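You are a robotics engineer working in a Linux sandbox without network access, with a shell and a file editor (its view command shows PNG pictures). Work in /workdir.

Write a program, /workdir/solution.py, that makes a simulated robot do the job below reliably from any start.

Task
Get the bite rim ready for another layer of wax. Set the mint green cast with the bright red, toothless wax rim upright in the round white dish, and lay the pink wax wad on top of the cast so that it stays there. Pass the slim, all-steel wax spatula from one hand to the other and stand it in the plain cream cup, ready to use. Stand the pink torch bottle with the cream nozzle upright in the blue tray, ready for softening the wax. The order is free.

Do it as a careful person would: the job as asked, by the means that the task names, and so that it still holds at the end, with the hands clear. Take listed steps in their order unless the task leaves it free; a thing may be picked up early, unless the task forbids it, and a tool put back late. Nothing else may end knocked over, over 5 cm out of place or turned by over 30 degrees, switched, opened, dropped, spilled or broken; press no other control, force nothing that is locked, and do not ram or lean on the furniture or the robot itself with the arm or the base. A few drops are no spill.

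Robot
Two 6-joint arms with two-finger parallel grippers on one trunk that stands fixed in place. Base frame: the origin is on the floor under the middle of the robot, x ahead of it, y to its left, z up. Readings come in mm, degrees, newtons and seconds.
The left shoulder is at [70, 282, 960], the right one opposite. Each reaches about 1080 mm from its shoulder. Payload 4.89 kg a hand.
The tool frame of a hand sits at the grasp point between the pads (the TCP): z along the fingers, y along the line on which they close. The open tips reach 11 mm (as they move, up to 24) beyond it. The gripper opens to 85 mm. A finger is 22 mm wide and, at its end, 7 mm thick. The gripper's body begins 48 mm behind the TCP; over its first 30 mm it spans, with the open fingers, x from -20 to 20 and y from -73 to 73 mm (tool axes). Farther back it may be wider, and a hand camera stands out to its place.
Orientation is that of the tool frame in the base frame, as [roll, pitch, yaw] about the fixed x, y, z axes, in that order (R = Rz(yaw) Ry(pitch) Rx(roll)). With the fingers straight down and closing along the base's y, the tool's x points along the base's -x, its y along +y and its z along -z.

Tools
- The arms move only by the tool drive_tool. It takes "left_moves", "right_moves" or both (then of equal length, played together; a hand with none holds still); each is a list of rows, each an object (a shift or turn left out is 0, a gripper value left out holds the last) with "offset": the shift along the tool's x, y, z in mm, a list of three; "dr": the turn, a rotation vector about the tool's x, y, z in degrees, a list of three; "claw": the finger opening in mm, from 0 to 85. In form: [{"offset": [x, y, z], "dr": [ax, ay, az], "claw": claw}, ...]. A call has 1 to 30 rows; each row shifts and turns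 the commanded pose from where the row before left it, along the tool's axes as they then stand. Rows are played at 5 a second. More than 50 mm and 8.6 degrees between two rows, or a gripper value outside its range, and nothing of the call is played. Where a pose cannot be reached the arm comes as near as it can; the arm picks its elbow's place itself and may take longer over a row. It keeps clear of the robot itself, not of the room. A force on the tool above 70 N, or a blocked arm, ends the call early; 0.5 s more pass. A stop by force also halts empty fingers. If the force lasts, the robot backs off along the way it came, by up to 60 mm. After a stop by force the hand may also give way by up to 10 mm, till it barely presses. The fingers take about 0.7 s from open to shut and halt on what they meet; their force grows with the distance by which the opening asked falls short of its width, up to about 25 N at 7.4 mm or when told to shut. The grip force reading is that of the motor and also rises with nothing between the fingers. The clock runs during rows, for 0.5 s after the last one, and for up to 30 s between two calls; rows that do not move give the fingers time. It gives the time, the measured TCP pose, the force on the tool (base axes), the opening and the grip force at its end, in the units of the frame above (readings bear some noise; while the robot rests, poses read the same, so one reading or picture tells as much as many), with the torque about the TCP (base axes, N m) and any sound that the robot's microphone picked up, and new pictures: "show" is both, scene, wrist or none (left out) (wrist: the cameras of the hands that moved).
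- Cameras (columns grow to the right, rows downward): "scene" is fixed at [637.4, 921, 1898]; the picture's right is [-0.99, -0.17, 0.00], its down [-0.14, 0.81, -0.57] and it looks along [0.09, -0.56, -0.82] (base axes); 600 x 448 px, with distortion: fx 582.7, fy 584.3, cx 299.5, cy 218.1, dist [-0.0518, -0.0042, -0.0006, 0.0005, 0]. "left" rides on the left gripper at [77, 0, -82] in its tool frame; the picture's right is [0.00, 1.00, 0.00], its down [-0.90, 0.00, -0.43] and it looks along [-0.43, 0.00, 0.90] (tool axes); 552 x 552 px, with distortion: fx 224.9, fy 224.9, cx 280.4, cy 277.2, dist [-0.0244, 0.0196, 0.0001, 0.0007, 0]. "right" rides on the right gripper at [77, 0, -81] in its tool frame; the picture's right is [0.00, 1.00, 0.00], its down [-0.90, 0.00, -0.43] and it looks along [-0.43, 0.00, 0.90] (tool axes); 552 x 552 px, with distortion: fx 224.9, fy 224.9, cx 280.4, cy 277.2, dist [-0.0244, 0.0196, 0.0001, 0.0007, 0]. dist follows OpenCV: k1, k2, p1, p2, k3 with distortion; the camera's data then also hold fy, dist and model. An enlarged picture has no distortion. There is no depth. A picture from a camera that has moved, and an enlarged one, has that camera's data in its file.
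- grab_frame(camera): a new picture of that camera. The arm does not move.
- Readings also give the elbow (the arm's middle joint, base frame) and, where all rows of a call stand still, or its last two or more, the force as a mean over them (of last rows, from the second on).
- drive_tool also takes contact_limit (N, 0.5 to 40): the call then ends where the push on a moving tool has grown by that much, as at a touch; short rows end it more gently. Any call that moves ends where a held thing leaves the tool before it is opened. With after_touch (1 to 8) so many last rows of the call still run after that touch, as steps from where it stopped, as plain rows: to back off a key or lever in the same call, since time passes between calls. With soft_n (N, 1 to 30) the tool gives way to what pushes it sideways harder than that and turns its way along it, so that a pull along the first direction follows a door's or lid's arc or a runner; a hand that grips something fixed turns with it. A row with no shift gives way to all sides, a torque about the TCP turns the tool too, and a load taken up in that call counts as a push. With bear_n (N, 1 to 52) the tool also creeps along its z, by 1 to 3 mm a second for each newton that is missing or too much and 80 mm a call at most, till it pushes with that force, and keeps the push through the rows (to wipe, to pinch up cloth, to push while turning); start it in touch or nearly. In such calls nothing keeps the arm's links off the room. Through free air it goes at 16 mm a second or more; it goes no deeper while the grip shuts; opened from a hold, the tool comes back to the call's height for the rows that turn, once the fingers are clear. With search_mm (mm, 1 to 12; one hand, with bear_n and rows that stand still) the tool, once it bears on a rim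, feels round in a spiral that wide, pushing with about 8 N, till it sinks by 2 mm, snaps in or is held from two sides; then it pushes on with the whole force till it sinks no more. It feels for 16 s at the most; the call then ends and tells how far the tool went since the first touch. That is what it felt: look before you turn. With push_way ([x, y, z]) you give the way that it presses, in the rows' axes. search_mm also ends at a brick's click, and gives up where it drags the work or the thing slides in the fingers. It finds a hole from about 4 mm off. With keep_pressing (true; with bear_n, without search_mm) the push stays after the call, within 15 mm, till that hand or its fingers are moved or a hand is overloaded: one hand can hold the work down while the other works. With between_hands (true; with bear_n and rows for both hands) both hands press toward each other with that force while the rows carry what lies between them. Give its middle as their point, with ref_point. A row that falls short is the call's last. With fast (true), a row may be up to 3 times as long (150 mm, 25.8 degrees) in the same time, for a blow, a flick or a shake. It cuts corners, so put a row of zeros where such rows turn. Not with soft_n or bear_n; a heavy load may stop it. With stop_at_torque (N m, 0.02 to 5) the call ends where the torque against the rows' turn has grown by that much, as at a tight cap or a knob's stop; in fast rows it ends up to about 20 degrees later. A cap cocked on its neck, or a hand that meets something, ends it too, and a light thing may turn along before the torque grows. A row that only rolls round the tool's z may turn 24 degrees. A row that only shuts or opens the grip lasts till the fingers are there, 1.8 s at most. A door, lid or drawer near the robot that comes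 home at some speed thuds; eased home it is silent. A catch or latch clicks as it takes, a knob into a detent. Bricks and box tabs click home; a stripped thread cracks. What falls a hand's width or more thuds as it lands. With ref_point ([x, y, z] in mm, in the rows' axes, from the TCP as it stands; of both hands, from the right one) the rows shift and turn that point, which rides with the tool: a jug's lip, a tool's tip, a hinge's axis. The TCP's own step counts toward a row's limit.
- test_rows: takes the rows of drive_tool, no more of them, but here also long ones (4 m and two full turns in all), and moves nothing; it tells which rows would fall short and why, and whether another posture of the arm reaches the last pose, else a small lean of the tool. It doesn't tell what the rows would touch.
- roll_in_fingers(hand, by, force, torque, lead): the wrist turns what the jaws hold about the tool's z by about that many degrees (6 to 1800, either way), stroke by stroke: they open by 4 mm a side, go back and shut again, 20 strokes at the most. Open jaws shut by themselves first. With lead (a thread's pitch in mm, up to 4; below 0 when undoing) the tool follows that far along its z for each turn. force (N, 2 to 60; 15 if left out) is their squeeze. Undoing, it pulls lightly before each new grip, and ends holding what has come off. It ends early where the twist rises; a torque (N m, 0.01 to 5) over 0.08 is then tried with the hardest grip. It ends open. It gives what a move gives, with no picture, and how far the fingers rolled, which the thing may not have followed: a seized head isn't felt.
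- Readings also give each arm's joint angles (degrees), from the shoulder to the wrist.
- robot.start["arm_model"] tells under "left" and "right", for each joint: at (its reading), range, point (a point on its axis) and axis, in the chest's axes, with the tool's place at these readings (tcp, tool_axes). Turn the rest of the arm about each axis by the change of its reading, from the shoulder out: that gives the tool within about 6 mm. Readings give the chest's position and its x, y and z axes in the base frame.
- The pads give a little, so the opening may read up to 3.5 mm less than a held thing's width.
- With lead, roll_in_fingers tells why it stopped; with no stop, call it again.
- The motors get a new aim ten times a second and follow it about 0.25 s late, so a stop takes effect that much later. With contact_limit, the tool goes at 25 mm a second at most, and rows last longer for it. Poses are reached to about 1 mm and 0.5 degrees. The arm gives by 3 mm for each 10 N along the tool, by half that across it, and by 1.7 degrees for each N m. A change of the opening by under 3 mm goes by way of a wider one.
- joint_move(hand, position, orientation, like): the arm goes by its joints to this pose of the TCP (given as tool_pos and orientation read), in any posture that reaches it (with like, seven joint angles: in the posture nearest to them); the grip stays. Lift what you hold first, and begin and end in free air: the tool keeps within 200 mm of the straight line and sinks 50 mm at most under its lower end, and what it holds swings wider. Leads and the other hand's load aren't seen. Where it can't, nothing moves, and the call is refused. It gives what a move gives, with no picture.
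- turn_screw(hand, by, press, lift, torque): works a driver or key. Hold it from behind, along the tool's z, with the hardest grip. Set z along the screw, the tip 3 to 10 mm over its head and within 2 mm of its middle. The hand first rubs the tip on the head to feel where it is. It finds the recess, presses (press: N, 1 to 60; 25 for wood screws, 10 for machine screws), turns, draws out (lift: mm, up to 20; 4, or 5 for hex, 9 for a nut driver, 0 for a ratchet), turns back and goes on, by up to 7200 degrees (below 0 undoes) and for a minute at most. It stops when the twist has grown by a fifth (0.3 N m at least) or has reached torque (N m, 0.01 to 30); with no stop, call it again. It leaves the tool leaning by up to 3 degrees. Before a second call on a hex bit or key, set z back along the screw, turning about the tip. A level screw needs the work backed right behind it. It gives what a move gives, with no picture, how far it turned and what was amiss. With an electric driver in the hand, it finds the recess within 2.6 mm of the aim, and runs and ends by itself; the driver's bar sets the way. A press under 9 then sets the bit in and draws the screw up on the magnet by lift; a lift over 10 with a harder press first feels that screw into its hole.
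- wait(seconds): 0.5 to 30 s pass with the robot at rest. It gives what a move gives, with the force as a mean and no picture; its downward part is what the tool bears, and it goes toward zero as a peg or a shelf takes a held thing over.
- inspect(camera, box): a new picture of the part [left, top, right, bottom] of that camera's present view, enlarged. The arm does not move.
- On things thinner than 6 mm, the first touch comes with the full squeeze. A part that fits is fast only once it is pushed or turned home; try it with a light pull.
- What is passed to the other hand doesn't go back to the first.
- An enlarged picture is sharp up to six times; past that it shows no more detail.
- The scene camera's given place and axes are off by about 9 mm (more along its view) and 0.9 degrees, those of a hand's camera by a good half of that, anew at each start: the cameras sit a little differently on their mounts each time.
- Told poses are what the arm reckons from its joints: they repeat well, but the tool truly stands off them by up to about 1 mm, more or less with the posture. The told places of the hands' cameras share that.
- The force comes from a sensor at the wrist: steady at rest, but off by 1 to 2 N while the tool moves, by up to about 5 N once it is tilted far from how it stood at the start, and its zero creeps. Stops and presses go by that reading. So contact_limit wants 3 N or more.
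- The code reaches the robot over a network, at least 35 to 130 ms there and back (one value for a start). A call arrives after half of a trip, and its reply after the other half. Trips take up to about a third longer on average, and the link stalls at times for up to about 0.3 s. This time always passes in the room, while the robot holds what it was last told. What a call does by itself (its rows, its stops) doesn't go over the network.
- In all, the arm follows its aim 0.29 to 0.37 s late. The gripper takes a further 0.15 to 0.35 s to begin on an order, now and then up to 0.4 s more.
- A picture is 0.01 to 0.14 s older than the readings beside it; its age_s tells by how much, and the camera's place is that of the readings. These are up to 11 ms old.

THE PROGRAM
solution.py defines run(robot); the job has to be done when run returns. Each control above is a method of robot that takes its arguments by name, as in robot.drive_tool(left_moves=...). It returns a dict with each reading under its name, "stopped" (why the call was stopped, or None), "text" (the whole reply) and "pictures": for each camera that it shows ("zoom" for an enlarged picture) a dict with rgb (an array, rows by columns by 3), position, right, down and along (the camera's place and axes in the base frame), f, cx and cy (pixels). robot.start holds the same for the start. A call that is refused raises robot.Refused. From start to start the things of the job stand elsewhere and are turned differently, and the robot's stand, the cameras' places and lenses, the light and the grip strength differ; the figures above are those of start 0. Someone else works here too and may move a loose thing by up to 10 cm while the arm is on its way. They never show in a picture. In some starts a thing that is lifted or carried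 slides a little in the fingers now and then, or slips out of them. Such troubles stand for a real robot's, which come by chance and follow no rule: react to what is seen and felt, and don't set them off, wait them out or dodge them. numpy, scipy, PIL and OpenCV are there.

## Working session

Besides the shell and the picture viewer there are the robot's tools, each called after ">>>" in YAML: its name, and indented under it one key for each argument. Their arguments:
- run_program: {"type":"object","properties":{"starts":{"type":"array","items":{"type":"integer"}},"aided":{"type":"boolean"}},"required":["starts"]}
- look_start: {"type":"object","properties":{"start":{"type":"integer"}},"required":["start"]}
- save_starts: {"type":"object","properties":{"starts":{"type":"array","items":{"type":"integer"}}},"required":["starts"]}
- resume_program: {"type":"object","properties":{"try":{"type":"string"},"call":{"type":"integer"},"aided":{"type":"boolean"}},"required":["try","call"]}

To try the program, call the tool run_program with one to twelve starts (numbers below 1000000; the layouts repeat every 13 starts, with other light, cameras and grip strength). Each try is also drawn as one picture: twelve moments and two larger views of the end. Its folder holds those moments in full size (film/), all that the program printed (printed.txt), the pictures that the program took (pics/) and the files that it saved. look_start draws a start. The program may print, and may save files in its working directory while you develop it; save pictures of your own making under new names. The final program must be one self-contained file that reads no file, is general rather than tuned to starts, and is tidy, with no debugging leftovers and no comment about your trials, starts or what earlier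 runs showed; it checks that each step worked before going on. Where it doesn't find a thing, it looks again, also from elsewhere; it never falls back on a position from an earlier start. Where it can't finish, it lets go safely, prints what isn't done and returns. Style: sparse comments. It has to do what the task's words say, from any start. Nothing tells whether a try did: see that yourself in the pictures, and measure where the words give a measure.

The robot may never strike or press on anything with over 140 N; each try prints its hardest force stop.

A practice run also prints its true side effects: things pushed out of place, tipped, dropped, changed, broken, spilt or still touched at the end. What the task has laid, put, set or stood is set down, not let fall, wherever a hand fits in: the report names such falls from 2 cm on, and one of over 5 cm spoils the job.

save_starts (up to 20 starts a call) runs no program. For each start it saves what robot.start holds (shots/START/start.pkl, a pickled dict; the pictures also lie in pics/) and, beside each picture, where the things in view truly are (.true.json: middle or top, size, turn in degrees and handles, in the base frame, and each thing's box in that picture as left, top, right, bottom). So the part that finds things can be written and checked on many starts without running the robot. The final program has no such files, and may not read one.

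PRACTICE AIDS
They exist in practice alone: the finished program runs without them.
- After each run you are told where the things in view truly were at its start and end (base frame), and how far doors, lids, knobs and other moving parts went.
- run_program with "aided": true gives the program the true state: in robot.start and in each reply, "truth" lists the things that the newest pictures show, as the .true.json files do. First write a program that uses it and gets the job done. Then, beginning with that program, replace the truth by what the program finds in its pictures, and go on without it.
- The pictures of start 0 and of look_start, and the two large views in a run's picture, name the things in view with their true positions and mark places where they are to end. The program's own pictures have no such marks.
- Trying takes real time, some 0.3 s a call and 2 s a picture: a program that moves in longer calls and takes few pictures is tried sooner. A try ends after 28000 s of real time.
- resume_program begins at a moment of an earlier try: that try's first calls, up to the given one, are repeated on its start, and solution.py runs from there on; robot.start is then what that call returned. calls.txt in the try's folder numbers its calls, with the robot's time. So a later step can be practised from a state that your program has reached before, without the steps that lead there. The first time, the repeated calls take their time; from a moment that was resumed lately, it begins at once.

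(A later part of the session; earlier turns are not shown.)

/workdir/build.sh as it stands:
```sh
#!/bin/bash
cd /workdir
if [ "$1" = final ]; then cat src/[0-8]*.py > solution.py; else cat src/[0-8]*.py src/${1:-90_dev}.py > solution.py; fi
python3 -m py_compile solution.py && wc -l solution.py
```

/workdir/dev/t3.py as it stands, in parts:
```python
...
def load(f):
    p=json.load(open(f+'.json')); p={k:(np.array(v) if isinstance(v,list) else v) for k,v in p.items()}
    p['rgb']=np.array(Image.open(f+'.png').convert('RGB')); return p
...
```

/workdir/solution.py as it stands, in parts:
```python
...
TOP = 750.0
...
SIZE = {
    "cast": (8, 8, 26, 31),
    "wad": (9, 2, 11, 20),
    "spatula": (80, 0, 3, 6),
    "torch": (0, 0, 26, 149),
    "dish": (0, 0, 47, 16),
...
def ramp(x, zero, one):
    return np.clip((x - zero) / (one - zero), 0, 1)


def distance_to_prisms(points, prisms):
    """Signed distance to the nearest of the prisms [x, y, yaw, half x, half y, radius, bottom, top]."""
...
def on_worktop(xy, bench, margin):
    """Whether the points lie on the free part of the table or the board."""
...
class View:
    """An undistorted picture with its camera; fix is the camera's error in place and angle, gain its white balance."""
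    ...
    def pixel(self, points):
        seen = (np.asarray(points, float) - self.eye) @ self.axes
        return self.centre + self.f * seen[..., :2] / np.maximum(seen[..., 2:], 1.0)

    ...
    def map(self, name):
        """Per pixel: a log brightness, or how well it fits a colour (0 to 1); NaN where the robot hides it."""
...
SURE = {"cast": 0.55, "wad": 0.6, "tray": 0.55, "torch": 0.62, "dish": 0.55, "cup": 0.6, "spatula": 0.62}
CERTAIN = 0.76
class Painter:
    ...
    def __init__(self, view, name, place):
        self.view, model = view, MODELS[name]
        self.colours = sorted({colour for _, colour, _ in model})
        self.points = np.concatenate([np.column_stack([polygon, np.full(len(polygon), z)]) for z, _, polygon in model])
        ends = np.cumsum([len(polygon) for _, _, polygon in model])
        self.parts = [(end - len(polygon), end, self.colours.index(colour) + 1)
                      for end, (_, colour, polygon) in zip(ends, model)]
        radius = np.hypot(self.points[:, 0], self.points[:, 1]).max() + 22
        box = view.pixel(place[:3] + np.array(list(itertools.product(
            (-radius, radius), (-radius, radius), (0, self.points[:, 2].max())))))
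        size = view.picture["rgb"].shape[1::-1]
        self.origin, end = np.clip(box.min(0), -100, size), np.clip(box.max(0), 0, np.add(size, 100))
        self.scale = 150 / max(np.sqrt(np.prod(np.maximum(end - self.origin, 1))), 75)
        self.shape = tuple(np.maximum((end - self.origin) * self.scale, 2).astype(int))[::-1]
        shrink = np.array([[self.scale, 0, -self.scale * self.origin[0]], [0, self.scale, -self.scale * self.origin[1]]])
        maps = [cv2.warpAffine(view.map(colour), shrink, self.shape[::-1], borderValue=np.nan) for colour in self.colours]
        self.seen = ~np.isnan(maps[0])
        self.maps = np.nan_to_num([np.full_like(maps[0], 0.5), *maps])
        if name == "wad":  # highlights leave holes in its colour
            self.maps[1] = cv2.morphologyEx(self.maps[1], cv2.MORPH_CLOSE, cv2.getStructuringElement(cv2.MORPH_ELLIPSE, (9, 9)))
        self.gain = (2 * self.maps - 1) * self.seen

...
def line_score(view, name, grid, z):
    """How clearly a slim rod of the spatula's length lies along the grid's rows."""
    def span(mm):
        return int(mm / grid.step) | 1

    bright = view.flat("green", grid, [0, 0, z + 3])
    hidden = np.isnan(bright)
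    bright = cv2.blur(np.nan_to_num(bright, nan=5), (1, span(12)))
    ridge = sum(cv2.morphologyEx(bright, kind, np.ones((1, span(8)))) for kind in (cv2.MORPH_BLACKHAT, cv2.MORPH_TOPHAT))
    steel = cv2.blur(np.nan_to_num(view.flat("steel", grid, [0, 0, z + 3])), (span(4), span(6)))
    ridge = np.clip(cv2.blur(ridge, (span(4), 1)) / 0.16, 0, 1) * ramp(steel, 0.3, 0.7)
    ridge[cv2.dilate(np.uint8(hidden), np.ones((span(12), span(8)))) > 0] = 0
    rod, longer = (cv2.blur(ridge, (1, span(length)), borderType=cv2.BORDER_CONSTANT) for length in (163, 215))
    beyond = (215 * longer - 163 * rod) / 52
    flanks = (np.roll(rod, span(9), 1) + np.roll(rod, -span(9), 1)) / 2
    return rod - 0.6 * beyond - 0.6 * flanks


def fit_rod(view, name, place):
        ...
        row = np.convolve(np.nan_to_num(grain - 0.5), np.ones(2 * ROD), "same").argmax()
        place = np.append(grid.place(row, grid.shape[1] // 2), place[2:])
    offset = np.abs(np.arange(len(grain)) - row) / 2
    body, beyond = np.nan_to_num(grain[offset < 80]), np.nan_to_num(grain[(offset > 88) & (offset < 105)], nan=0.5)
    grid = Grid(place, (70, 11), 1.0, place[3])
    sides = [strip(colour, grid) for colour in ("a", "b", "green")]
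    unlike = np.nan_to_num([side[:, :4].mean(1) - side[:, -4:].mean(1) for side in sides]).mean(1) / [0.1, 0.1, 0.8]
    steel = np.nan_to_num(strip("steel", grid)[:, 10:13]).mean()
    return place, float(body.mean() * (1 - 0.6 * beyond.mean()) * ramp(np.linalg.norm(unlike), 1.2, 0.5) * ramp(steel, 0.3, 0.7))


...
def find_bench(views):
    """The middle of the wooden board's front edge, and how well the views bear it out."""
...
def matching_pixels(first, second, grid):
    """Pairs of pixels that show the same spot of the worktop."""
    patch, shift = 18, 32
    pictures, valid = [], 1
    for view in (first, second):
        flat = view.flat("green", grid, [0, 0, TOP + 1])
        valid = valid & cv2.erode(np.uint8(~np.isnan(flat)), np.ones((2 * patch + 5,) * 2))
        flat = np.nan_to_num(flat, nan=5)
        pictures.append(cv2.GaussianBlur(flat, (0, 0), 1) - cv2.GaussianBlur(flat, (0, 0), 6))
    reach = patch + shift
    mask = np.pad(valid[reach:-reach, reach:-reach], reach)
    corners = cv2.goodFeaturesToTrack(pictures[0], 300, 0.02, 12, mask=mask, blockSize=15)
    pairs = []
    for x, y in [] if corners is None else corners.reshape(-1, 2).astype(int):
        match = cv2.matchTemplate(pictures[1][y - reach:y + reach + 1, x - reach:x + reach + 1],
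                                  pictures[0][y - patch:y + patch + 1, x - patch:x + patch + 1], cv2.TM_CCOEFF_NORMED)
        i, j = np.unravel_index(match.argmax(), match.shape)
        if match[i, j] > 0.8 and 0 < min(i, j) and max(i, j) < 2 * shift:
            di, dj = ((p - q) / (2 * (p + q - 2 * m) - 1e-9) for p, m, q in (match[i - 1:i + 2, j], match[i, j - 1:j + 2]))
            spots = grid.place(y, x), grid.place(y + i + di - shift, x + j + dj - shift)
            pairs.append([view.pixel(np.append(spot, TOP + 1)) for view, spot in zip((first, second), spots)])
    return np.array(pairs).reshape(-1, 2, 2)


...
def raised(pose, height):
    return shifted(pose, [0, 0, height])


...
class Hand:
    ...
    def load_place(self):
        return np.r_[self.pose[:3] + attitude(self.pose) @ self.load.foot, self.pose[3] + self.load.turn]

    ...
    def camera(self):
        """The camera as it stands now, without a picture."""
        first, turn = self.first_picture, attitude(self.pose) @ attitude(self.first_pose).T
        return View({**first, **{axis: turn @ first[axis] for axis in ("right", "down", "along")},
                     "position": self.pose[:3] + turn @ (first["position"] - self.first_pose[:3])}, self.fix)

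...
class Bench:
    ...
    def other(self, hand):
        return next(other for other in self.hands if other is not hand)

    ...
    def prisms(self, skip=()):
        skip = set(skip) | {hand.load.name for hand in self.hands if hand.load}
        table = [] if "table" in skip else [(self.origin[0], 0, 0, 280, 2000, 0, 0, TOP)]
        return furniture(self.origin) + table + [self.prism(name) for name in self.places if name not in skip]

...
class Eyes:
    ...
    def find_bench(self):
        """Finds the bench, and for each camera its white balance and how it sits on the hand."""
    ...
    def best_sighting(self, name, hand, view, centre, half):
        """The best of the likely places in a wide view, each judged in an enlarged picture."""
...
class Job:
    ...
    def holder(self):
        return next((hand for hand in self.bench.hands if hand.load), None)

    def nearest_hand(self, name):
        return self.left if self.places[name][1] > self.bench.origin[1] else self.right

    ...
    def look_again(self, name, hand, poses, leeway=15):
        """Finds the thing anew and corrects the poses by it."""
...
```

```bash
cd /workdir && sed -n 720,1010p solution.py
```

```text
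        skip = set(skip) | {hand.load.name for hand in self.hands if hand.load}
        table = [] if "table" in skip else [(self.origin[0], 0, 0, 280, 2000, 0, 0, TOP)]
        return furniture(self.origin) + table + [self.prism(name) for name in self.places if name not in skip]

    def gaps(self, hand, poses, opening=None, skip=()):
        """For each pose, how far the arm is from everything else; -inf where it cannot take the pose."""
        spheres, slack = hand.spheres(poses, opening, "load" not in skip)
        gaps = (distance_to_prisms(spheres[..., :3], self.prisms(skip)) - spheres[..., 3]).min(1)
        if "arm" not in skip:
            other = self.other(hand).spheres()[0][0]
            apart = cdist(spheres[..., :3].reshape(-1, 3), other[:, :3]) - other[:, 3]
            gaps = np.minimum(gaps, (apart.min(1).reshape(len(gaps), -1) - spheres[..., 3]).min(1) / 2)
        return np.where(slack > 0, np.minimum(gaps, 16 + slack / 2), -np.inf)

    def risk(self, hand, waypoints, opening=None, skip=()):
        gap = self.gaps(hand, between(waypoints, 15), opening, skip).min()
        return 200 * ramp(gap, 25, 0) ** 2 if gap > 1 else np.inf

    def route(self, hand, goal, opening=None):
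        """Two waypoints on the way to the goal: high for an empty hand, low and over the worktop with a load."""
        start = hand.pose
        aside = heading(np.degrees(np.arctan2(*(goal - start)[1::-1])) + 90)
        bends = [k * aside for k in (0, 50, -50, 100, -100, 160, -160)] + [np.array([-90, 0, 0])]
        plans = []
        for lift, bend, share in itertools.product((0, 15, 30, 55, 90, 130, 190), bends, (0, 0.15, 0.35)):
            vias = [np.r_[(near + share * (far - near))[:3] + bend, near[3:]] for near, far in ((start, goal), (goal, start))]
            for via in vias:
                via[2] = max(via[2], min(start[2], goal[2]) + lift)
            poses = between([start, *vias, goal], 14, 6)
            steps = np.r_[0, np.linalg.norm(np.diff(poses, axis=0), axis=1)]
            if hand.load:
                foot = in_base(poses, np.append(hand.load.foot, 0)[None])[:, 0, :3]
                price = 1 + (foot[:, 2] - TOP) / 30 + 20 * ~on_worktop(foot, self.origin, 30)
            else:
                price = 1 + 3 * ramp(poses[:, 2], 930, 860)
            plans.append((steps @ price, (vias, poses, steps)))
        least = min(1, self.gaps(hand, start, opening)[0] - 1.5)

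        def risk(plan):
            gaps = self.gaps(hand, plan[1], opening)
            return 60 * plan[2] @ ramp(gaps, 26 if hand.load else 30, 0) ** 2 if (gaps[1:] > least).all() else np.inf

        plan, _ = cheapest(plans, risk)
        if plan is None:
            raise Trouble(f"no free way for the {hand.side} hand")
        return plan[0]

    def move(self, hand, goal, opening=None):
        widest = None if opening is None else max(opening, hand.opening)
        hand.go(*self.route(hand, goal, widest), goal, claw=opening)

    def park(self, hand):
        rest = np.array([540, 400 * hand.sign, 1070, -50 * hand.sign, 38, 0], float)
        if not hand.load and np.abs(hand.pose - rest).max() > 10:
            self.move(hand, rest, 85)


# ---------------------------------------------------------------- finding

NOTHING = (None, 0.0)


class Eyes:
    """Finds the bench and its things with the two hand cameras."""

    def __init__(self, robot, bench):
        self.robot, self.bench = robot, bench

    def view(self, hand, centre=None, radius=0, height=0, load_hides=True):
        """A new picture, whole or enlarged about a spot; None if that spot is out of sight."""
        camera = hand.camera()
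        size = np.array(camera.picture["rgb"].shape[1::-1])
        low, high = np.zeros(2), size
        if centre is not None:
            pixels = camera.pixel(centre[:3] + list(itertools.product((-radius, radius), (-radius, radius), (0, height))))
            middle = camera.pixel(centre[:3] + [0, 0, height / 2])
            if (middle < 10).any() or (middle > size - 10).any():
                return None
            half = np.clip(np.abs(pixels - middle).max(), 46, size.min() / 2)
            low = np.clip(middle - half, 0, size - 2 * half)
            high = low + 2 * half
        reply = ask(self.robot, "inspect", camera=hand.side, box=[int(edge) for edge in (*low, *high)])
        blockers = np.vstack([each.spheres(loaded=load_hides)[0][0] for each in self.bench.hands])
        return View(reply["pictures"]["zoom"], hand.fix, hand.gain, blockers)

    def find_bench(self):
        """Finds the bench, and for each camera its white balance and how it sits on the hand."""
        hands = self.bench.hands

        def measure(views, origin):
            for hand, view in zip(hands, views):
                hand.gain = white_balance(view, origin + [-110, 100])
            return find_bench([View(view.picture, hand.fix, hand.gain, view.blockers) for hand, view in zip(hands, views)])

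        for x, y, tilt in ((610, 200, 20), (570, 280, 10), (610, 130, 30)):
            for hand in hands:
                hand.go(np.array([x, y * hand.sign + 40, 1070, 0, tilt, 0], float), claw=85)
            views = [self.view(hand) for hand in hands]
            origin, score = measure(views, measure(views, np.array([770.0, 0.0]))[0])
            if score > 0.1:
                self.bench.origin = origin
                for hand in reversed(hands):
                    self.calibrate(hand)
                self.bench.origin, _ = measure(views, origin)
                return
        raise Trouble("the bench is not in sight")

    def calibrate(self, hand):
        """Measures how the camera sits on the hand, from three or more views of the mat."""
        mat = np.r_[self.bench.origin + [70, -20], TOP]
        self.bench.park(self.bench.other(hand))
        views = []
        for aside, yaw in ((-50, 0), (90, 0), (20, -60), (20, 20), (60, -40)):
            yaw *= hand.sign
            pose = np.r_[mat + [0, aside * hand.sign, 195] - 135 * heading(yaw), yaw, 18, 0]
            while self.bench.gaps(hand, pose)[0] < 25 and pose[0] > 450:
                pose[:2] += [-8, 3 * hand.sign]
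            self.bench.move(hand, pose)
            views.append(self.view(hand, mat - [20, 0, 0], 115))
            if len(views) >= 3:
                hand.fix, agreeing = calibrate(views, mat)
                if agreeing > 40:
                    return

    def look_down(self, hand, spot, distance, yaw):
        """Brings the camera over the spot, as steeply and as near to the yaw as there is room."""
        self.bench.park(self.bench.other(hand))
        sight = np.array([77 - 0.17 * distance, 0, distance - 82])
        poses = [(abs(turn) + 3 * abs(tilt), pose_with(spot[:3], [yaw + turn, tilt, 0], sight))
                 for turn in range(-90, 91, 15) for tilt in range(-10, 51, 10)]
        pose, _ = cheapest(poses, lambda pose: self.bench.risk(hand, [pose], 85))
        if pose is None:
            raise Trouble(f"the {hand.side} hand has no room to look")
        self.bench.move(hand, pose, 85)

    def sighting(self, name, hand, centre):
        """The thing's place and score, from a picture enlarged about where it is thought to be."""
        half_x, half_y, radius, height = SIZE[name]
        view = self.view(hand, centre, np.hypot(half_x, half_y) + radius + 25, height)
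        place, score = next(iter(detect(view, name, self.bench.origin, centre, 25) if view else []), NOTHING)
        # A part view of the tray fits many places equally well.
        if name == "tray" and score and Painter(view, name, centre).score(centre) > score - 0.03:
            return centre, score
        return place, score

    def best_sighting(self, name, hand, view, centre, half):
        """The best of the likely places in a wide view, each judged in an enlarged picture."""
        best = NOTHING
        for place, score in detect(view, name, self.bench.origin, np.append(centre[:2], TOP), half)[:3] if view else []:
            if score > 0.7 * SURE[name] and best[1] < CERTAIN:
                place[2] = self.bench.floor(name, place)
                best = max(best, self.sighting(name, hand, place), key=lambda pair: pair[1])
        return best

    def locate(self, name, hand):
        """Finds the thing at or near its last place, without moving an arm; returns whether it was found."""
        last = self.bench.places[name]
        for hand in (hand, self.bench.other(hand)):
            place, score = self.sighting(name, hand, last)
            if 0.75 * SURE[name] < score < SURE[name] and np.linalg.norm((place - last)[:2]) < 6:
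                return True
            if score < SURE[name]:
                place, score = self.best_sighting(name, hand, self.view(hand, last, 170), last, 130)
            if score >= SURE[name]:
                self.bench.places[name] = np.r_[place[:2], self.bench.floor(name, place), place[3]]
                return True
        return False

    def search(self, names):
        """Looks over both halves of the worktop, from one side after another; returns what was not found."""
        best = dict.fromkeys(names, NOTHING)
        for turn in (0, -55, 40):
            for side in self.bench.hands:
                wanted = [name for name in names if best[name][1] < (SURE[name] if turn else CERTAIN)]
                hand = self.bench.other(side) if side.load else side
                spot = np.r_[self.bench.origin + [-50, 50 + 200 * side.sign], TOP]
                if not wanted:
                    break
                try:
                    self.look_down(hand, spot, 400, turn * hand.sign)
                except Trouble:
                    continue
                view = self.view(hand, spot, 250)
                for name in wanted:
                    best[name] = max(best[name], self.best_sighting(name, hand, view, spot, 260), key=lambda pair: pair[1])
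                    if best[name][1] >= SURE[name]:
                        self.bench.places[name] = best[name][0]
        return [name for name in names if best[name][1] < SURE[name]]

    def slide_of_load(self, hand):
        """Measures how far the load has slid down in the fingers, and allows for it from now on."""
        load, place = hand.load, hand.load_place
        if load.name == "spatula":
            return 0.0
        view = self.view(hand, place - [0, 0, 20, 0], 45, SIZE[load.name][3] + 20, load_hides=False)
        if view is None:
            return np.inf
        painter = Painter(view, load.name, place - [0, 0, 10, 0])
        seen = min((settle(painter.misfit, place - [0, 0, drop, 0], [[0, 0, -8, 0]])
                    for drop in range(0, SIZE[load.name][3] // 2, 25)), key=painter.misfit)
        slide = place[2] - seen[2]
        if slide > 5:
            shift = [0, 0, -min(slide, place[2] - TOP)] @ attitude(hand.pose)
            hand.load = load._replace(foot=load.foot + shift, spheres=load.spheres + np.append(shift, 0))
        return slide if painter.score(seen) > 0.4 else np.inf

    def cup_filled(self, hand):
        cup = self.bench.places["cup"]
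        view = self.view(hand, cup + [0, 0, 80, 0], 45, 30)
        looks_in = view and view.eye[2] - cup[2] - SIZE["cup"][3] > np.linalg.norm(view.eye[:2] - cup[:2])
        return bool(looks_in) and filled(view, cup) > 0.08


# ---------------------------------------------------------------- the job

HOVER, NEAR = 90, 38
STICK_OUT, SLOPE = 132, 40
# How far the hand goes past a home, so that its camera sees it beside the load.
PEEK = {"tray": 10, "dish": 30, "cast": 50, "cup": 0}
# How far above its seat a load crosses the rim, and how far above it a first touch may come.
CROSS = {"tray": 49, "dish": 40, "cast": 40, "cup": 125}
EARLY = {"tray": 15, "dish": 8, "cast": 17, "cup": 45}
# How far inside its home's outline a thing's middle lies once it is in place.
INSIDE = {"tray": 22, "dish": 34, "cast": 16}
Grasp = namedtuple("Grasp", "hand pose opening load")


def rod_load(held_at, length, hang):
    """The spatula, held at that length from its foot; it hangs plumb when the hand is tilted by hang."""
    down = attitude([0, 0, 0, 0, hang, 0]).T @ [0, 0, -1]
    foot = held_at + length * down
    centres = foot - np.outer(np.linspace(3, ROD - 3, 14), down)
    return Load("spatula", foot, hang, np.column_stack([centres, np.full(14, 3.0)]), 5)


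def solid_load(name, place, pose, width):
    half_x, half_y, radius, height = SIZE[name]
    ball = min(15, height / 2)
    ring = outline(half_x, half_y, radius - ball)[::2]
    centres = [(x, y, z) for z in np.linspace(ball, height - ball, int(np.ceil(height / 32))) for x, y in ring]
    axes, foot = attitude(pose), place[:3] - pose[:3]
    spheres = np.column_stack([(turned(centres, place[3]) + foot) @ axes, np.full(len(centres), ball)])
    return Load(name, foot @ axes, place[3] - pose[3], spheres, width)


def yaws_like(yaw, period):
    return np.arange(yaw % period - 360, 230, period)


def grasps(hand, name, place):
    """The ways to take a thing, each with a price."""
    def grasp(yaw, tilt, height, depth, width, opening):
        point = place[:3] + [0, 0, height + 9 * abs(np.sin(np.radians(tilt)))]
        pose = pose_with(point, [yaw, tilt, 0], [0, 0, tip_reach(width) - depth])
        return Grasp(hand, pose, opening, solid_load(name, place, pose, width))

    def pinch(yaw, tilt, lean, length):
        corner = np.array([9 * np.sign(tilt), 0, tip_reach(6) - 3])
        pose = pose_with(place[:3] + [0, 0, 3] + (length - ROD / 2) * heading(yaw), [yaw, tilt, lean], corner)
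        return Grasp(hand, pose, 36, rod_load(corner, length, 90 + tilt))

    if name == "torch":
        return [(0.2 * abs(yaw + 30 * hand.sign), grasp(yaw, 50, 61, 16, 50, 85)) for yaw in range(-100, 101, 10)]
    if name == "cast":
        return [(0.3 * abs(yaw) + abs(tilt), grasp(yaw, tilt, 18, 9, width, 85))
                for turn, width in ((0, 62), (90, 58)) for yaw in yaws_like(place[3] + turn, 180)
                for tilt in (0, 10, 20, 30)]
    if name == "wad":
        return [(price + 0.2 * abs(yaw) + 3 * abs(tilt), grasp(yaw, tilt, 11, 5, width, width + room))
                for turn, width, price in ((0, 25, 0), (20, 25, 90), (-20, 25, 90), (90, 38, 160))
                for yaw in yaws_like(place[3] + turn, 180) for tilt in (0, 10, 20, -10) for room in (25, 14)]
    # The right hand leaves the longer end for the left hand; the left one leaves it for the cup.
    length, tilts = (65, (0, 10, 20)) if hand.side == "right" else (108, (-22, -12, 0, 10))
    return [(0.1 * abs(yaw + 60 * hand.sign) + 6 * abs(lean) + abs(tilt - tilts[0]), pinch(yaw, tilt, lean, length))
            for yaw in yaws_like(place[3], 180) for lean in (0, 3, -3, 6, -6, 10, -10, 15, -15) for tilt in tilts]


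def carried_along(pose, old, new, symmetry):
    """The pose that stands to the new place as the given one does to the old."""
    turn = wrap(new[3] - old[3], symmetry) if symmetry else 0
    return np.r_[new[:3] + turned(pose[:3] - old[:3], turn), pose[3] + turn, pose[4:]]


class Job:
    def __init__(self, robot):
        readings = dict(robot.start)
        self.left, self.right = Hand(robot, readings, "left"), Hand(robot, readings, "right")
        self.bench = Bench((self.left, self.right))
        self.eyes = Eyes(robot, self.bench)
        self.places = self.bench.places
        self.passed, self.done = False, set()
```

```bash
cd /workdir && sed -n 1010,1316p solution.py
```

```text
        self.passed, self.done = False, set()

    def holder(self):
        return next((hand for hand in self.bench.hands if hand.load), None)

    def nearest_hand(self, name):
        return self.left if self.places[name][1] > self.bench.origin[1] else self.right

    def set_down_way(self, hand, load, angles):
        """The poses for setting the load down on its home (look, above, down), and their cost."""
        home = HOMES[load.name]
        place = self.places[home]
        seat = place[:3] + turned(SEAT[home], place[3])
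        ways = []
        for yaw in yaws_like(place[3] - load.turn, 180) if home == "cast" else range(-180, 181, 10):
            price = 0.3 * abs(yaw - angles[0])
            if home == "cup":
                slant = -15 if load.turn else 15
                down = pose_with(seat + slant / 3 * heading(yaw), [yaw, load.turn + slant, 0], load.foot)
                plumb = pose_with(seat + [0, 0, CROSS[home]], [yaw, load.turn, 0], load.foot)
                ways.append((price, [plumb, plumb, down]))
            else:
                down = pose_with(seat, [yaw, angles[1], 0], load.foot)
            above = raised(down, CROSS[home])
            ways.append((price + 60 * (home == "cup"), [shifted(above, PEEK[home] * heading(yaw)), above, down]))
        skip = ("arm", "load", "table", load.name) + {"tray": (), "cast": ("cast", "dish")}.get(home, (home,))
        return cheapest(ways, lambda way: self.bench.risk(hand, [*way, backed(way[2], HOVER)], load.width + 10, skip))

    def choose_grasp(self, name):
        def surcharge(grasp):
            risk = self.bench.risk(grasp.hand, [backed(grasp.pose, HOVER), grasp.pose, raised(grasp.pose, 25)],
                                   grasp.opening, ("arm", "table", name))
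            if risk == np.inf or name == "spatula" and not self.passed:
                return risk
            return risk + self.set_down_way(grasp.hand, grasp.load, grasp.pose[3:])[1]

        hands = self.bench.hands if name != "spatula" else [self.left if self.passed else self.right]
        middle = (self.places[name][1] + self.places[HOMES[name]][1]) / 2
        grasp, _ = cheapest([(price - 0.2 * hand.sign * middle, grasp) for hand in hands
                             for price, grasp in grasps(hand, name, self.places[name])], surcharge)
        if grasp is None:
            raise Trouble(f"no hand can take the {name} where it is")
        return grasp

    def look_again(self, name, hand, poses, leeway=15):
        """Finds the thing anew and corrects the poses by it."""
        old = self.places[name]
        if not self.eyes.locate(name, hand):
            raise Trouble(f"the {name} is not in sight")
        corrected = [carried_along(pose, old, self.places[name], SYMMETRY[name]) for pose in poses]
        if np.abs(corrected[0] - poses[0]).max() > leeway:
            raise Elsewhere(f"the {name} is not where it was last seen")
        return corrected

    def check_load(self, hand, leeway=8):
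        if self.eyes.slide_of_load(hand) > leeway:
            raise Trouble(f"the {hand.load.name} does not sit in the fingers as it was taken")

    def pick(self, name):
        hand, pose, opening, load = self.choose_grasp(name)
        self.bench.park(self.bench.other(hand))
        self.bench.move(hand, backed(pose, HOVER), opening)
        pose, = self.look_again(name, hand, [pose])
        hand.go(backed(pose, HOVER - 15), backed(pose, NEAR), step=15)
        if name == "torch":  # its distance is judged better from farther off
            self.look_again(name, hand, [pose], leeway=25)
        else:
            pose, = self.look_again(name, hand, [pose])
        hand.go(backed(pose, NEAR - 4))
        if hand.feel(backed(pose, 6 if name == "spatula" else 0)):
            raise Trouble(f"the fingers met something on their way to the {name}")
        if name == "spatula":
            hand.grip(18)
            if not hand.feel(raised(pose, -5), step=1.2, limit=3):
                raise Trouble("there is no worktop under the spatula")
            hand.go(raised(hand.pose, -0.2 * abs(pose[5])))
        hand.grip(0)
        if not hand.holds(load.width):
            raise Trouble(f"the fingers missed the {name}")
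        hand.load = load
        hand.go(raised(hand.pose, 22), step=8)
        self.check_load(hand)

    def release(self, hand, floor):
        """Opens the fingers on a load that stands, and draws the hand back."""
        name, place = hand.load.name, hand.load_place
        self.places[name] = np.r_[place[:2], floor, place[3]]
        hand.let_go({"torch": 30, "spatula": 25}.get(name, 10))
        hand.go(backed(hand.pose, 35), step=10)
        hand.go(backed(hand.pose, HOVER - 35), claw=85)

    def carry(self, hand, goal):
        """Brings the load to the goal over its home, and makes sure of it before it crosses the rim."""
        poses = between([hand.pose, *self.bench.route(hand, goal), goal], 27, 7.5)[1:]
        feet = poses[:, :3] + attitude(poses) @ hand.load.foot
        near = np.argmax([self.bench.depth_in(HOMES[hand.load.name], foot) > -55 for foot in feet])
        if near > 1:
            hand.go(*poses[:near])
            self.check_load(hand)
            poses = poses[near:]
        hand.go(*poses)

    def hover(self, hand):
        """Brings the load right above its home; returns the pose that sets it down."""
        name, home = hand.load.name, HOMES[hand.load.name]
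        self.bench.park(self.bench.other(hand))
        for _ in range(3):
            way, _ = self.set_down_way(hand, hand.load, hand.pose[3:])
            if way is None:
                break
            self.carry(hand, way[0])
            height = hand.load_place[2]
            self.check_load(hand, leeway=25)
            with contextlib.suppress(Elsewhere):
                above, down = (raised(pose, height - hand.load_place[2]) for pose in self.look_again(home, hand, way[1:]))
                hand.go(above, step=15)
                return down
        raise Trouble(f"the {hand.side} hand cannot bring the {name} to the {home}")

    def put(self, hand):
        name, home = hand.load.name, HOMES[hand.load.name]
        down = self.hover(hand)
        above = hand.pose
        floor = self.places[home][2] + SEAT[home][2]
        if not (hand.feel(raised(down, 12)) or hand.feel(raised(down, -12), step=2, limit=3)):
            hand.go(above, step=15)
            raise Trouble(f"there is no {home} under the {name}")
        if hand.load_place[2] - floor > EARLY[home]:
            self.eyes.slide_of_load(hand)
        if hand.load_place[2] - floor > EARLY[home]:
            hand.go(above, step=15)
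            raise Trouble(f"the {name} caught on the {home}")
        if name == "wad":
            hand.go(raised(hand.pose, 1))
        self.release(hand, floor)

    def pass_spatula(self):
        giver, taker = self.right, self.left
        options = []
        for x, y, z in itertools.product(range(-200, 1, 40), range(-200, 201, 40), (25, 40, 60, 90)):
            foot = np.r_[self.bench.origin + [x, y], TOP + z]
            poses = (pose_with(foot, [90, giver.load.turn - 90 + SLOPE, 0], giver.load.foot),
                     pose_with(foot, [0, 0, SLOPE - 90], [0, 0, STICK_OUT]))
            options.append((0.15 * np.linalg.norm((poses[0] - giver.pose)[:2]) + 0.5 * abs(x + 100) + 2 * z, poses))
        poses, _ = cheapest(options, lambda poses: (
            self.bench.risk(giver, [poses[0], backed(poses[0], 60)], None, ("arm",))
            + self.bench.risk(taker, [backed(poses[1], HOVER), poses[1]], 40, ("arm",))))
        if poses is None:
            raise Trouble("there is no room to pass the spatula")
        self.bench.park(taker)
        self.bench.move(giver, poses[0])
        self.bench.move(taker, backed(poses[1], HOVER), 40)
        if taker.feel(poses[1]):
            raise Trouble("the left hand met something on its way to the spatula")
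        taker.grip(0)
        if not taker.holds(giver.load.width):
            raise Trouble("the left hand missed the spatula")
        giver.let_go(25)
        self.passed = True
        taker.load = rod_load(np.zeros(3), STICK_OUT, 0)
        giver.go(backed(giver.pose, 60), step=15)

    def lay_aside(self, hand):
        """Sets the load down where it hangs if that spot is free, else on the nearest free one."""
        self.eyes.slide_of_load(hand)
        load, here = hand.load, hand.load_place
        room = distance_to_prisms(np.append(here[:2], TOP + 2), self.bench.prisms(["table"])) - sum(SIZE[load.name][:3:2])
        if load.name != "spatula" and room > 0 and on_worktop(here, self.bench.origin, 15):
            self.set_down_here(hand)
            return
        tilt = hand.pose[4] if load.name != "spatula" else load.turn - 90 if load.turn else 65
        spots = Grid(here, 240, 40.0).places().reshape(-1, 2)
        downs = [(np.linalg.norm(spot - here[:2]) + abs(turn),
                  pose_with([*spot, TOP + 2], [hand.pose[3] + turn, tilt, 0], load.foot))
                 for spot in spots[on_worktop(spots, self.bench.origin, 60)] for turn in (0, -45, 45)]
        down, _ = cheapest(downs, lambda down: self.bench.risk(
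            hand, [raised(down, 30), down, backed(down, HOVER)], load.width + 30, ("table",)))
        if down is None:
            raise Trouble(f"there is no free spot for the {load.name}")
        self.bench.move(hand, raised(down, 30))
        self.set_down_here(hand)

    def set_down_here(self, hand):
        name = hand.load.name
        hand.feel(raised(hand.pose, TOP - 20 - hand.load_place[2]), step=3, limit=3)
        middle = in_base(hand.pose, hand.load.spheres).mean(0)
        self.release(hand, self.bench.floor(name, middle))
        self.places[name][:2] = middle[:2]

    def clear_hands(self):
        """Notes where a load was lost, and draws empty hands back from the worktop."""
        for hand in self.bench.hands:
            if hand.load and not hand.holds(hand.load.width):
                middle = in_base(hand.pose, hand.load.spheres).mean(0)
                self.places[hand.load.name] = np.r_[middle[:2], self.bench.floor(hand.load.name, middle), 0]
                hand.load = None
            if not hand.load and hand.pose[2] < 940:
                with contextlib.suppress(Trouble):
                    hand.grip(max(hand.opening + 10, 36))
                    hand.go(backed(hand.pose, 55), step=20)

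    def empty_hands(self):
        """Sets a load down on a free spot, else on whatever lies under it."""
        self.clear_hands()
        for way in (self.lay_aside, self.set_down_here):
            if self.holder():
                try:
                    way(self.holder())
                except Trouble:
                    self.clear_hands()

    def find(self, name, hand=None):
        """Finds the thing from where the hands are, else from above its last place, else by a search."""
        if name in self.places:
            if self.eyes.locate(name, hand or self.nearest_hand(name)):
                return
            hand = self.bench.other(self.holder()) if self.holder() else self.nearest_hand(name)
            with contextlib.suppress(Trouble):
                self.eyes.look_down(hand, self.places[name], 280, 0)
                if self.eyes.locate(name, hand):
                    return
        if self.eyes.search([name]):
            raise Trouble(f"the {name} is not to be found")

    def in_place(self, name, hand):
        """Whether the pictures show the thing at its home."""
        home = HOMES[name]
        self.find(home, hand)
        if name != "spatula":
            self.find(name, hand)
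            return self.bench.depth_in(home, self.places[name]) > INSIDE[home]
        if self.bench.depth_in(home, self.places[name]) > 0:
            for yaw in (None, -60, 30):
                if yaw is not None:
                    hand = self.left
                    self.eyes.look_down(hand, self.places[home] + [0, 0, 95, 0], 230, yaw)
                if self.eyes.cup_filled(hand):
                    return True
        self.find(name, hand)
        return False

    def still_in_place(self, name):
        """Looks at the thing and its home from above."""
        hand = self.nearest_hand(name)
        shift, yaw = {"torch": ([-110, 0, 70], 0), "spatula": ([0, 0, 95], -60)}.get(name, (0, 0))
        with contextlib.suppress(Trouble):
            self.eyes.look_down(hand, self.places[name][:3] + shift, 240, yaw)
        with contextlib.suppress(Trouble):
            return self.in_place(name, hand)
        return False

    def attempt(self, name, look_first):
        """One attempt to bring the thing to its home; returns whether it is there."""
        if look_first and self.in_place(name, None):
            return True
        self.pick(name)
        if name == "spatula" and not self.passed:
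            self.pass_spatula()
        hand = self.holder()
        self.put(hand)
        return self.in_place(name, hand)

    def finish(self, name):
        for count in range(8):
            try:
                if self.attempt(name, count > 0 or not {name, HOMES[name]} <= set(self.places)):
                    self.done.add(name)
                    return
            except Trouble as trouble:
                print(f"{name}: {trouble}")
                self.empty_hands()
                if self.holder():
                    raise

    def work(self):
        """Takes every step, then looks it all over and makes good what is amiss."""
        self.eyes.find_bench()
        self.eyes.search(list(SIZE))
        for _ in range(3):
            for name in HOMES:
                if name not in self.done and (name != "wad" or "cast" in self.done):
                    self.finish(name)
            self.done = {name for name in HOMES if name in self.done and self.still_in_place(name)}
            if self.done == set(HOMES):
                return

    def withdraw(self):
        self.empty_hands()
        for hand in sorted(self.bench.hands, key=lambda hand: hand.pose[2]):
            with contextlib.suppress(Trouble):
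                self.bench.park(hand)


def run(robot):
    job = Job(robot)
    try:
        job.work()
    except Trouble as trouble:
        print(trouble)
    finally:
        if job.bench.origin is not None:
            job.withdraw()
    for name, home in HOMES.items():
        if name not in job.done:
            print(f"Not done: bringing the {name} to the {home}.")
    if not job.passed:
        print("Not done: passing the spatula from hand to hand.")
```

```bash
cd /workdir && cp solution.py /tmp/sol_before.py && cat > /tmp/tidy.py <<'EOF'
import re,glob
def sub(old,new):
    hits=[f for f in sorted(glob.glob('src/[0-8]*.py')) if old in open(f).read()]
    assert len(hits)==1,(old,hits)
    s=open(hits[0]).read(); assert s.count(old)==1
    open(hits[0],'w').write(s.replace(old,new))
sub("""        shrink = np.array([[self.scale, 0, -self.scale * self.origin[0]], [0, self.scale, -self.scale * self.origin[1]]])
        maps = [cv2.warpAffine(view.map(colour), shrink, self.shape[::-1], borderValue=np.nan) for colour in self.colours]
""","""        shrink = self.scale * np.column_stack([np.eye(2), -self.origin])
        maps = [cv2.warpAffine(view.map(colour), shrink, self.shape[::-1], borderValue=np.nan)
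                for colour in self.colours]
""")
sub("""            self.maps[1] = cv2.morphologyEx(self.maps[1], cv2.MORPH_CLOSE, cv2.getStructuringElement(cv2.MORPH_ELLIPSE, (9, 9)))
""","""            disc = cv2.getStructuringElement(cv2.MORPH_ELLIPSE, (9, 9))
            self.maps[1] = cv2.morphologyEx(self.maps[1], cv2.MORPH_CLOSE, disc)
""")
sub("""    ridge = sum(cv2.morphologyEx(bright, kind, np.ones((1, span(8)))) for kind in (cv2.MORPH_BLACKHAT, cv2.MORPH_TOPHAT))
""","""    ridge = sum(cv2.morphologyEx(bright, kind, np.ones((1, span(8))))
                for kind in (cv2.MORPH_BLACKHAT, cv2.MORPH_TOPHAT))
""")
sub("""    return place, float(body.mean() * (1 - 0.6 * beyond.mean()) * ramp(np.linalg.norm(unlike), 1.2, 0.5) * ramp(steel, 0.3, 0.7))
""","""    shape = body.mean() * (1 - 0.6 * beyond.mean())
    return place, float(shape * ramp(np.linalg.norm(unlike), 1.2, 0.5) * ramp(steel, 0.3, 0.7))
""")
sub("""            di, dj = ((p - q) / (2 * (p + q - 2 * m) - 1e-9) for p, m, q in (match[i - 1:i + 2, j], match[i, j - 1:j + 2]))
""","""            di, dj = ((p - q) / (2 * (p + q - 2 * m) - 1e-9)
                      for p, m, q in (match[i - 1:i + 2, j], match[i, j - 1:j + 2]))
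""")
sub("""            vias = [np.r_[(near + share * (far - near))[:3] + bend, near[3:]] for near, far in ((start, goal), (goal, start))]
""","""            vias = [np.r_[(near + share * (far - near))[:3] + bend, near[3:]]
                    for near, far in ((start, goal), (goal, start))]
""")
sub("""            pixels = camera.pixel(centre[:3] + list(itertools.product((-radius, radius), (-radius, radius), (0, height))))
""","""            corners = list(itertools.product((-radius, radius), (-radius, radius), (0, height)))
            pixels = camera.pixel(centre[:3] + corners)
""")
sub("""            return find_bench([View(view.picture, hand.fix, hand.gain, view.blockers) for hand, view in zip(hands, views)])
""","""            return find_bench([View(view.picture, hand.fix, hand.gain, view.blockers)
                               for hand, view in zip(hands, views)])
""")
sub("""            for side in self.bench.hands:
                wanted = [name for name in names if best[name][1] < (SURE[name] if turn else CERTAIN)]
                hand = self.bench.other(side) if side.load else side
                spot = np.r_[self.bench.origin + [-50, 50 + 200 * side.sign], TOP]
""","""            for hand in self.bench.hands:
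                wanted = [name for name in names if best[name][1] < (SURE[name] if turn else CERTAIN)]
                spot = np.r_[self.bench.origin + [-50, 50 + 200 * hand.sign], TOP]
""")
sub("""                    best[name] = max(best[name], self.best_sighting(name, hand, view, spot, 260), key=lambda pair: pair[1])
""","""                    sighting = self.best_sighting(name, hand, view, spot, 260)
                    best[name] = max(best[name], sighting, key=lambda pair: pair[1])
""")
sub("""                above, down = (raised(pose, height - hand.load_place[2]) for pose in self.look_again(home, hand, way[1:]))
""","""                slide = height - hand.load_place[2]
                above, down = (raised(pose, slide) for pose in self.look_again(home, hand, way[1:]))
""")
sub("""        room = distance_to_prisms(np.append(here[:2], TOP + 2), self.bench.prisms(["table"])) - sum(SIZE[load.name][:3:2])
        if load.name != "spatula" and room > 0 and on_worktop(here, self.bench.origin, 15):
""","""        half_x, _, radius, _ = SIZE[load.name]
        room = distance_to_prisms(np.append(here[:2], TOP + 2), self.bench.prisms(["table"]))
        if load.name != "spatula" and room > half_x + radius and on_worktop(here, self.bench.origin, 15):
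""")
sub("""            hand = self.bench.other(self.holder()) if self.holder() else self.nearest_hand(name)
""","""            hand = self.nearest_hand(name)
""")
EOF
python3 /tmp/tidy.py && ./build.sh final && awk 'length>120{print FILENAME": "FNR": "length}' solution.py; python3 -m pyflakes solution.py 2>/dev/null; python3 -c "import ast;ast.parse(open('/workdir/solution.py').read())"; diff /tmp/sol_before.py solution.py | head -120; grep -n "self.find(\|eyes.search\|self.search" solution.py
```

```text
1326 solution.py
275,276c275,277
<         shrink = np.array([[self.scale, 0, -self.scale * self.origin[0]], [0, self.scale, -self.scale * self.origin[1]]])
<         maps = [cv2.warpAffine(view.map(colour), shrink, self.shape[::-1], borderValue=np.nan) for colour in self.colours]
---
>         shrink = self.scale * np.column_stack([np.eye(2), -self.origin])
>         maps = [cv2.warpAffine(view.map(colour), shrink, self.shape[::-1], borderValue=np.nan)
>                 for colour in self.colours]
280c281,282
<             self.maps[1] = cv2.morphologyEx(self.maps[1], cv2.MORPH_CLOSE, cv2.getStructuringElement(cv2.MORPH_ELLIPSE, (9, 9)))
---
>             disc = cv2.getStructuringElement(cv2.MORPH_ELLIPSE, (9, 9))
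>             self.maps[1] = cv2.morphologyEx(self.maps[1], cv2.MORPH_CLOSE, disc)
383c385,386
<     ridge = sum(cv2.morphologyEx(bright, kind, np.ones((1, span(8)))) for kind in (cv2.MORPH_BLACKHAT, cv2.MORPH_TOPHAT))
---
>     ridge = sum(cv2.morphologyEx(bright, kind, np.ones((1, span(8))))
>                 for kind in (cv2.MORPH_BLACKHAT, cv2.MORPH_TOPHAT))
423c426,427
<     return place, float(body.mean() * (1 - 0.6 * beyond.mean()) * ramp(np.linalg.norm(unlike), 1.2, 0.5) * ramp(steel, 0.3, 0.7))
---
>     shape = body.mean() * (1 - 0.6 * beyond.mean())
>     return place, float(shape * ramp(np.linalg.norm(unlike), 1.2, 0.5) * ramp(steel, 0.3, 0.7))
494c498,499
<             di, dj = ((p - q) / (2 * (p + q - 2 * m) - 1e-9) for p, m, q in (match[i - 1:i + 2, j], match[i, j - 1:j + 2]))
---
>             di, dj = ((p - q) / (2 * (p + q - 2 * m) - 1e-9)
>                       for p, m, q in (match[i - 1:i + 2, j], match[i, j - 1:j + 2]))
745c750,751
<             vias = [np.r_[(near + share * (far - near))[:3] + bend, near[3:]] for near, far in ((start, goal), (goal, start))]
---
>             vias = [np.r_[(near + share * (far - near))[:3] + bend, near[3:]]
>                     for near, far in ((start, goal), (goal, start))]
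794c800,801
<             pixels = camera.pixel(centre[:3] + list(itertools.product((-radius, radius), (-radius, radius), (0, height))))
---
>             corners = list(itertools.product((-radius, radius), (-radius, radius), (0, height)))
>             pixels = camera.pixel(centre[:3] + corners)
812c819,820
<             return find_bench([View(view.picture, hand.fix, hand.gain, view.blockers) for hand, view in zip(hands, views)])
---
>             return find_bench([View(view.picture, hand.fix, hand.gain, view.blockers)
>                                for hand, view in zip(hands, views)])
892c900
<             for side in self.bench.hands:
---
>             for hand in self.bench.hands:
894,895c902
<                 hand = self.bench.other(side) if side.load else side
<                 spot = np.r_[self.bench.origin + [-50, 50 + 200 * side.sign], TOP]
---
>                 spot = np.r_[self.bench.origin + [-50, 50 + 200 * hand.sign], TOP]
904c911,912
<                     best[name] = max(best[name], self.best_sighting(name, hand, view, spot, 260), key=lambda pair: pair[1])
---
>                     sighting = self.best_sighting(name, hand, view, spot, 260)
>                     best[name] = max(best[name], sighting, key=lambda pair: pair[1])
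1124c1132,1133
<                 above, down = (raised(pose, height - hand.load_place[2]) for pose in self.look_again(home, hand, way[1:]))
---
>                 slide = height - hand.load_place[2]
>                 above, down = (raised(pose, slide) for pose in self.look_again(home, hand, way[1:]))
1176,1177c1185,1187
<         room = distance_to_prisms(np.append(here[:2], TOP + 2), self.bench.prisms(["table"])) - sum(SIZE[load.name][:3:2])
<         if load.name != "spatula" and room > 0 and on_worktop(here, self.bench.origin, 15):
---
>         half_x, _, radius, _ = SIZE[load.name]
>         room = distance_to_prisms(np.append(here[:2], TOP + 2), self.bench.prisms(["table"]))
>         if load.name != "spatula" and room > half_x + radius and on_worktop(here, self.bench.origin, 15):
1226c1236
<             hand = self.bench.other(self.holder()) if self.holder() else self.nearest_hand(name)
---
>             hand = self.nearest_hand(name)
1241:        if self.eyes.search([name]):
1247:        self.find(home, hand)
1249:            self.find(name, hand)
1258:        self.find(name, hand)
1297:        self.eyes.search(list(SIZE))
```

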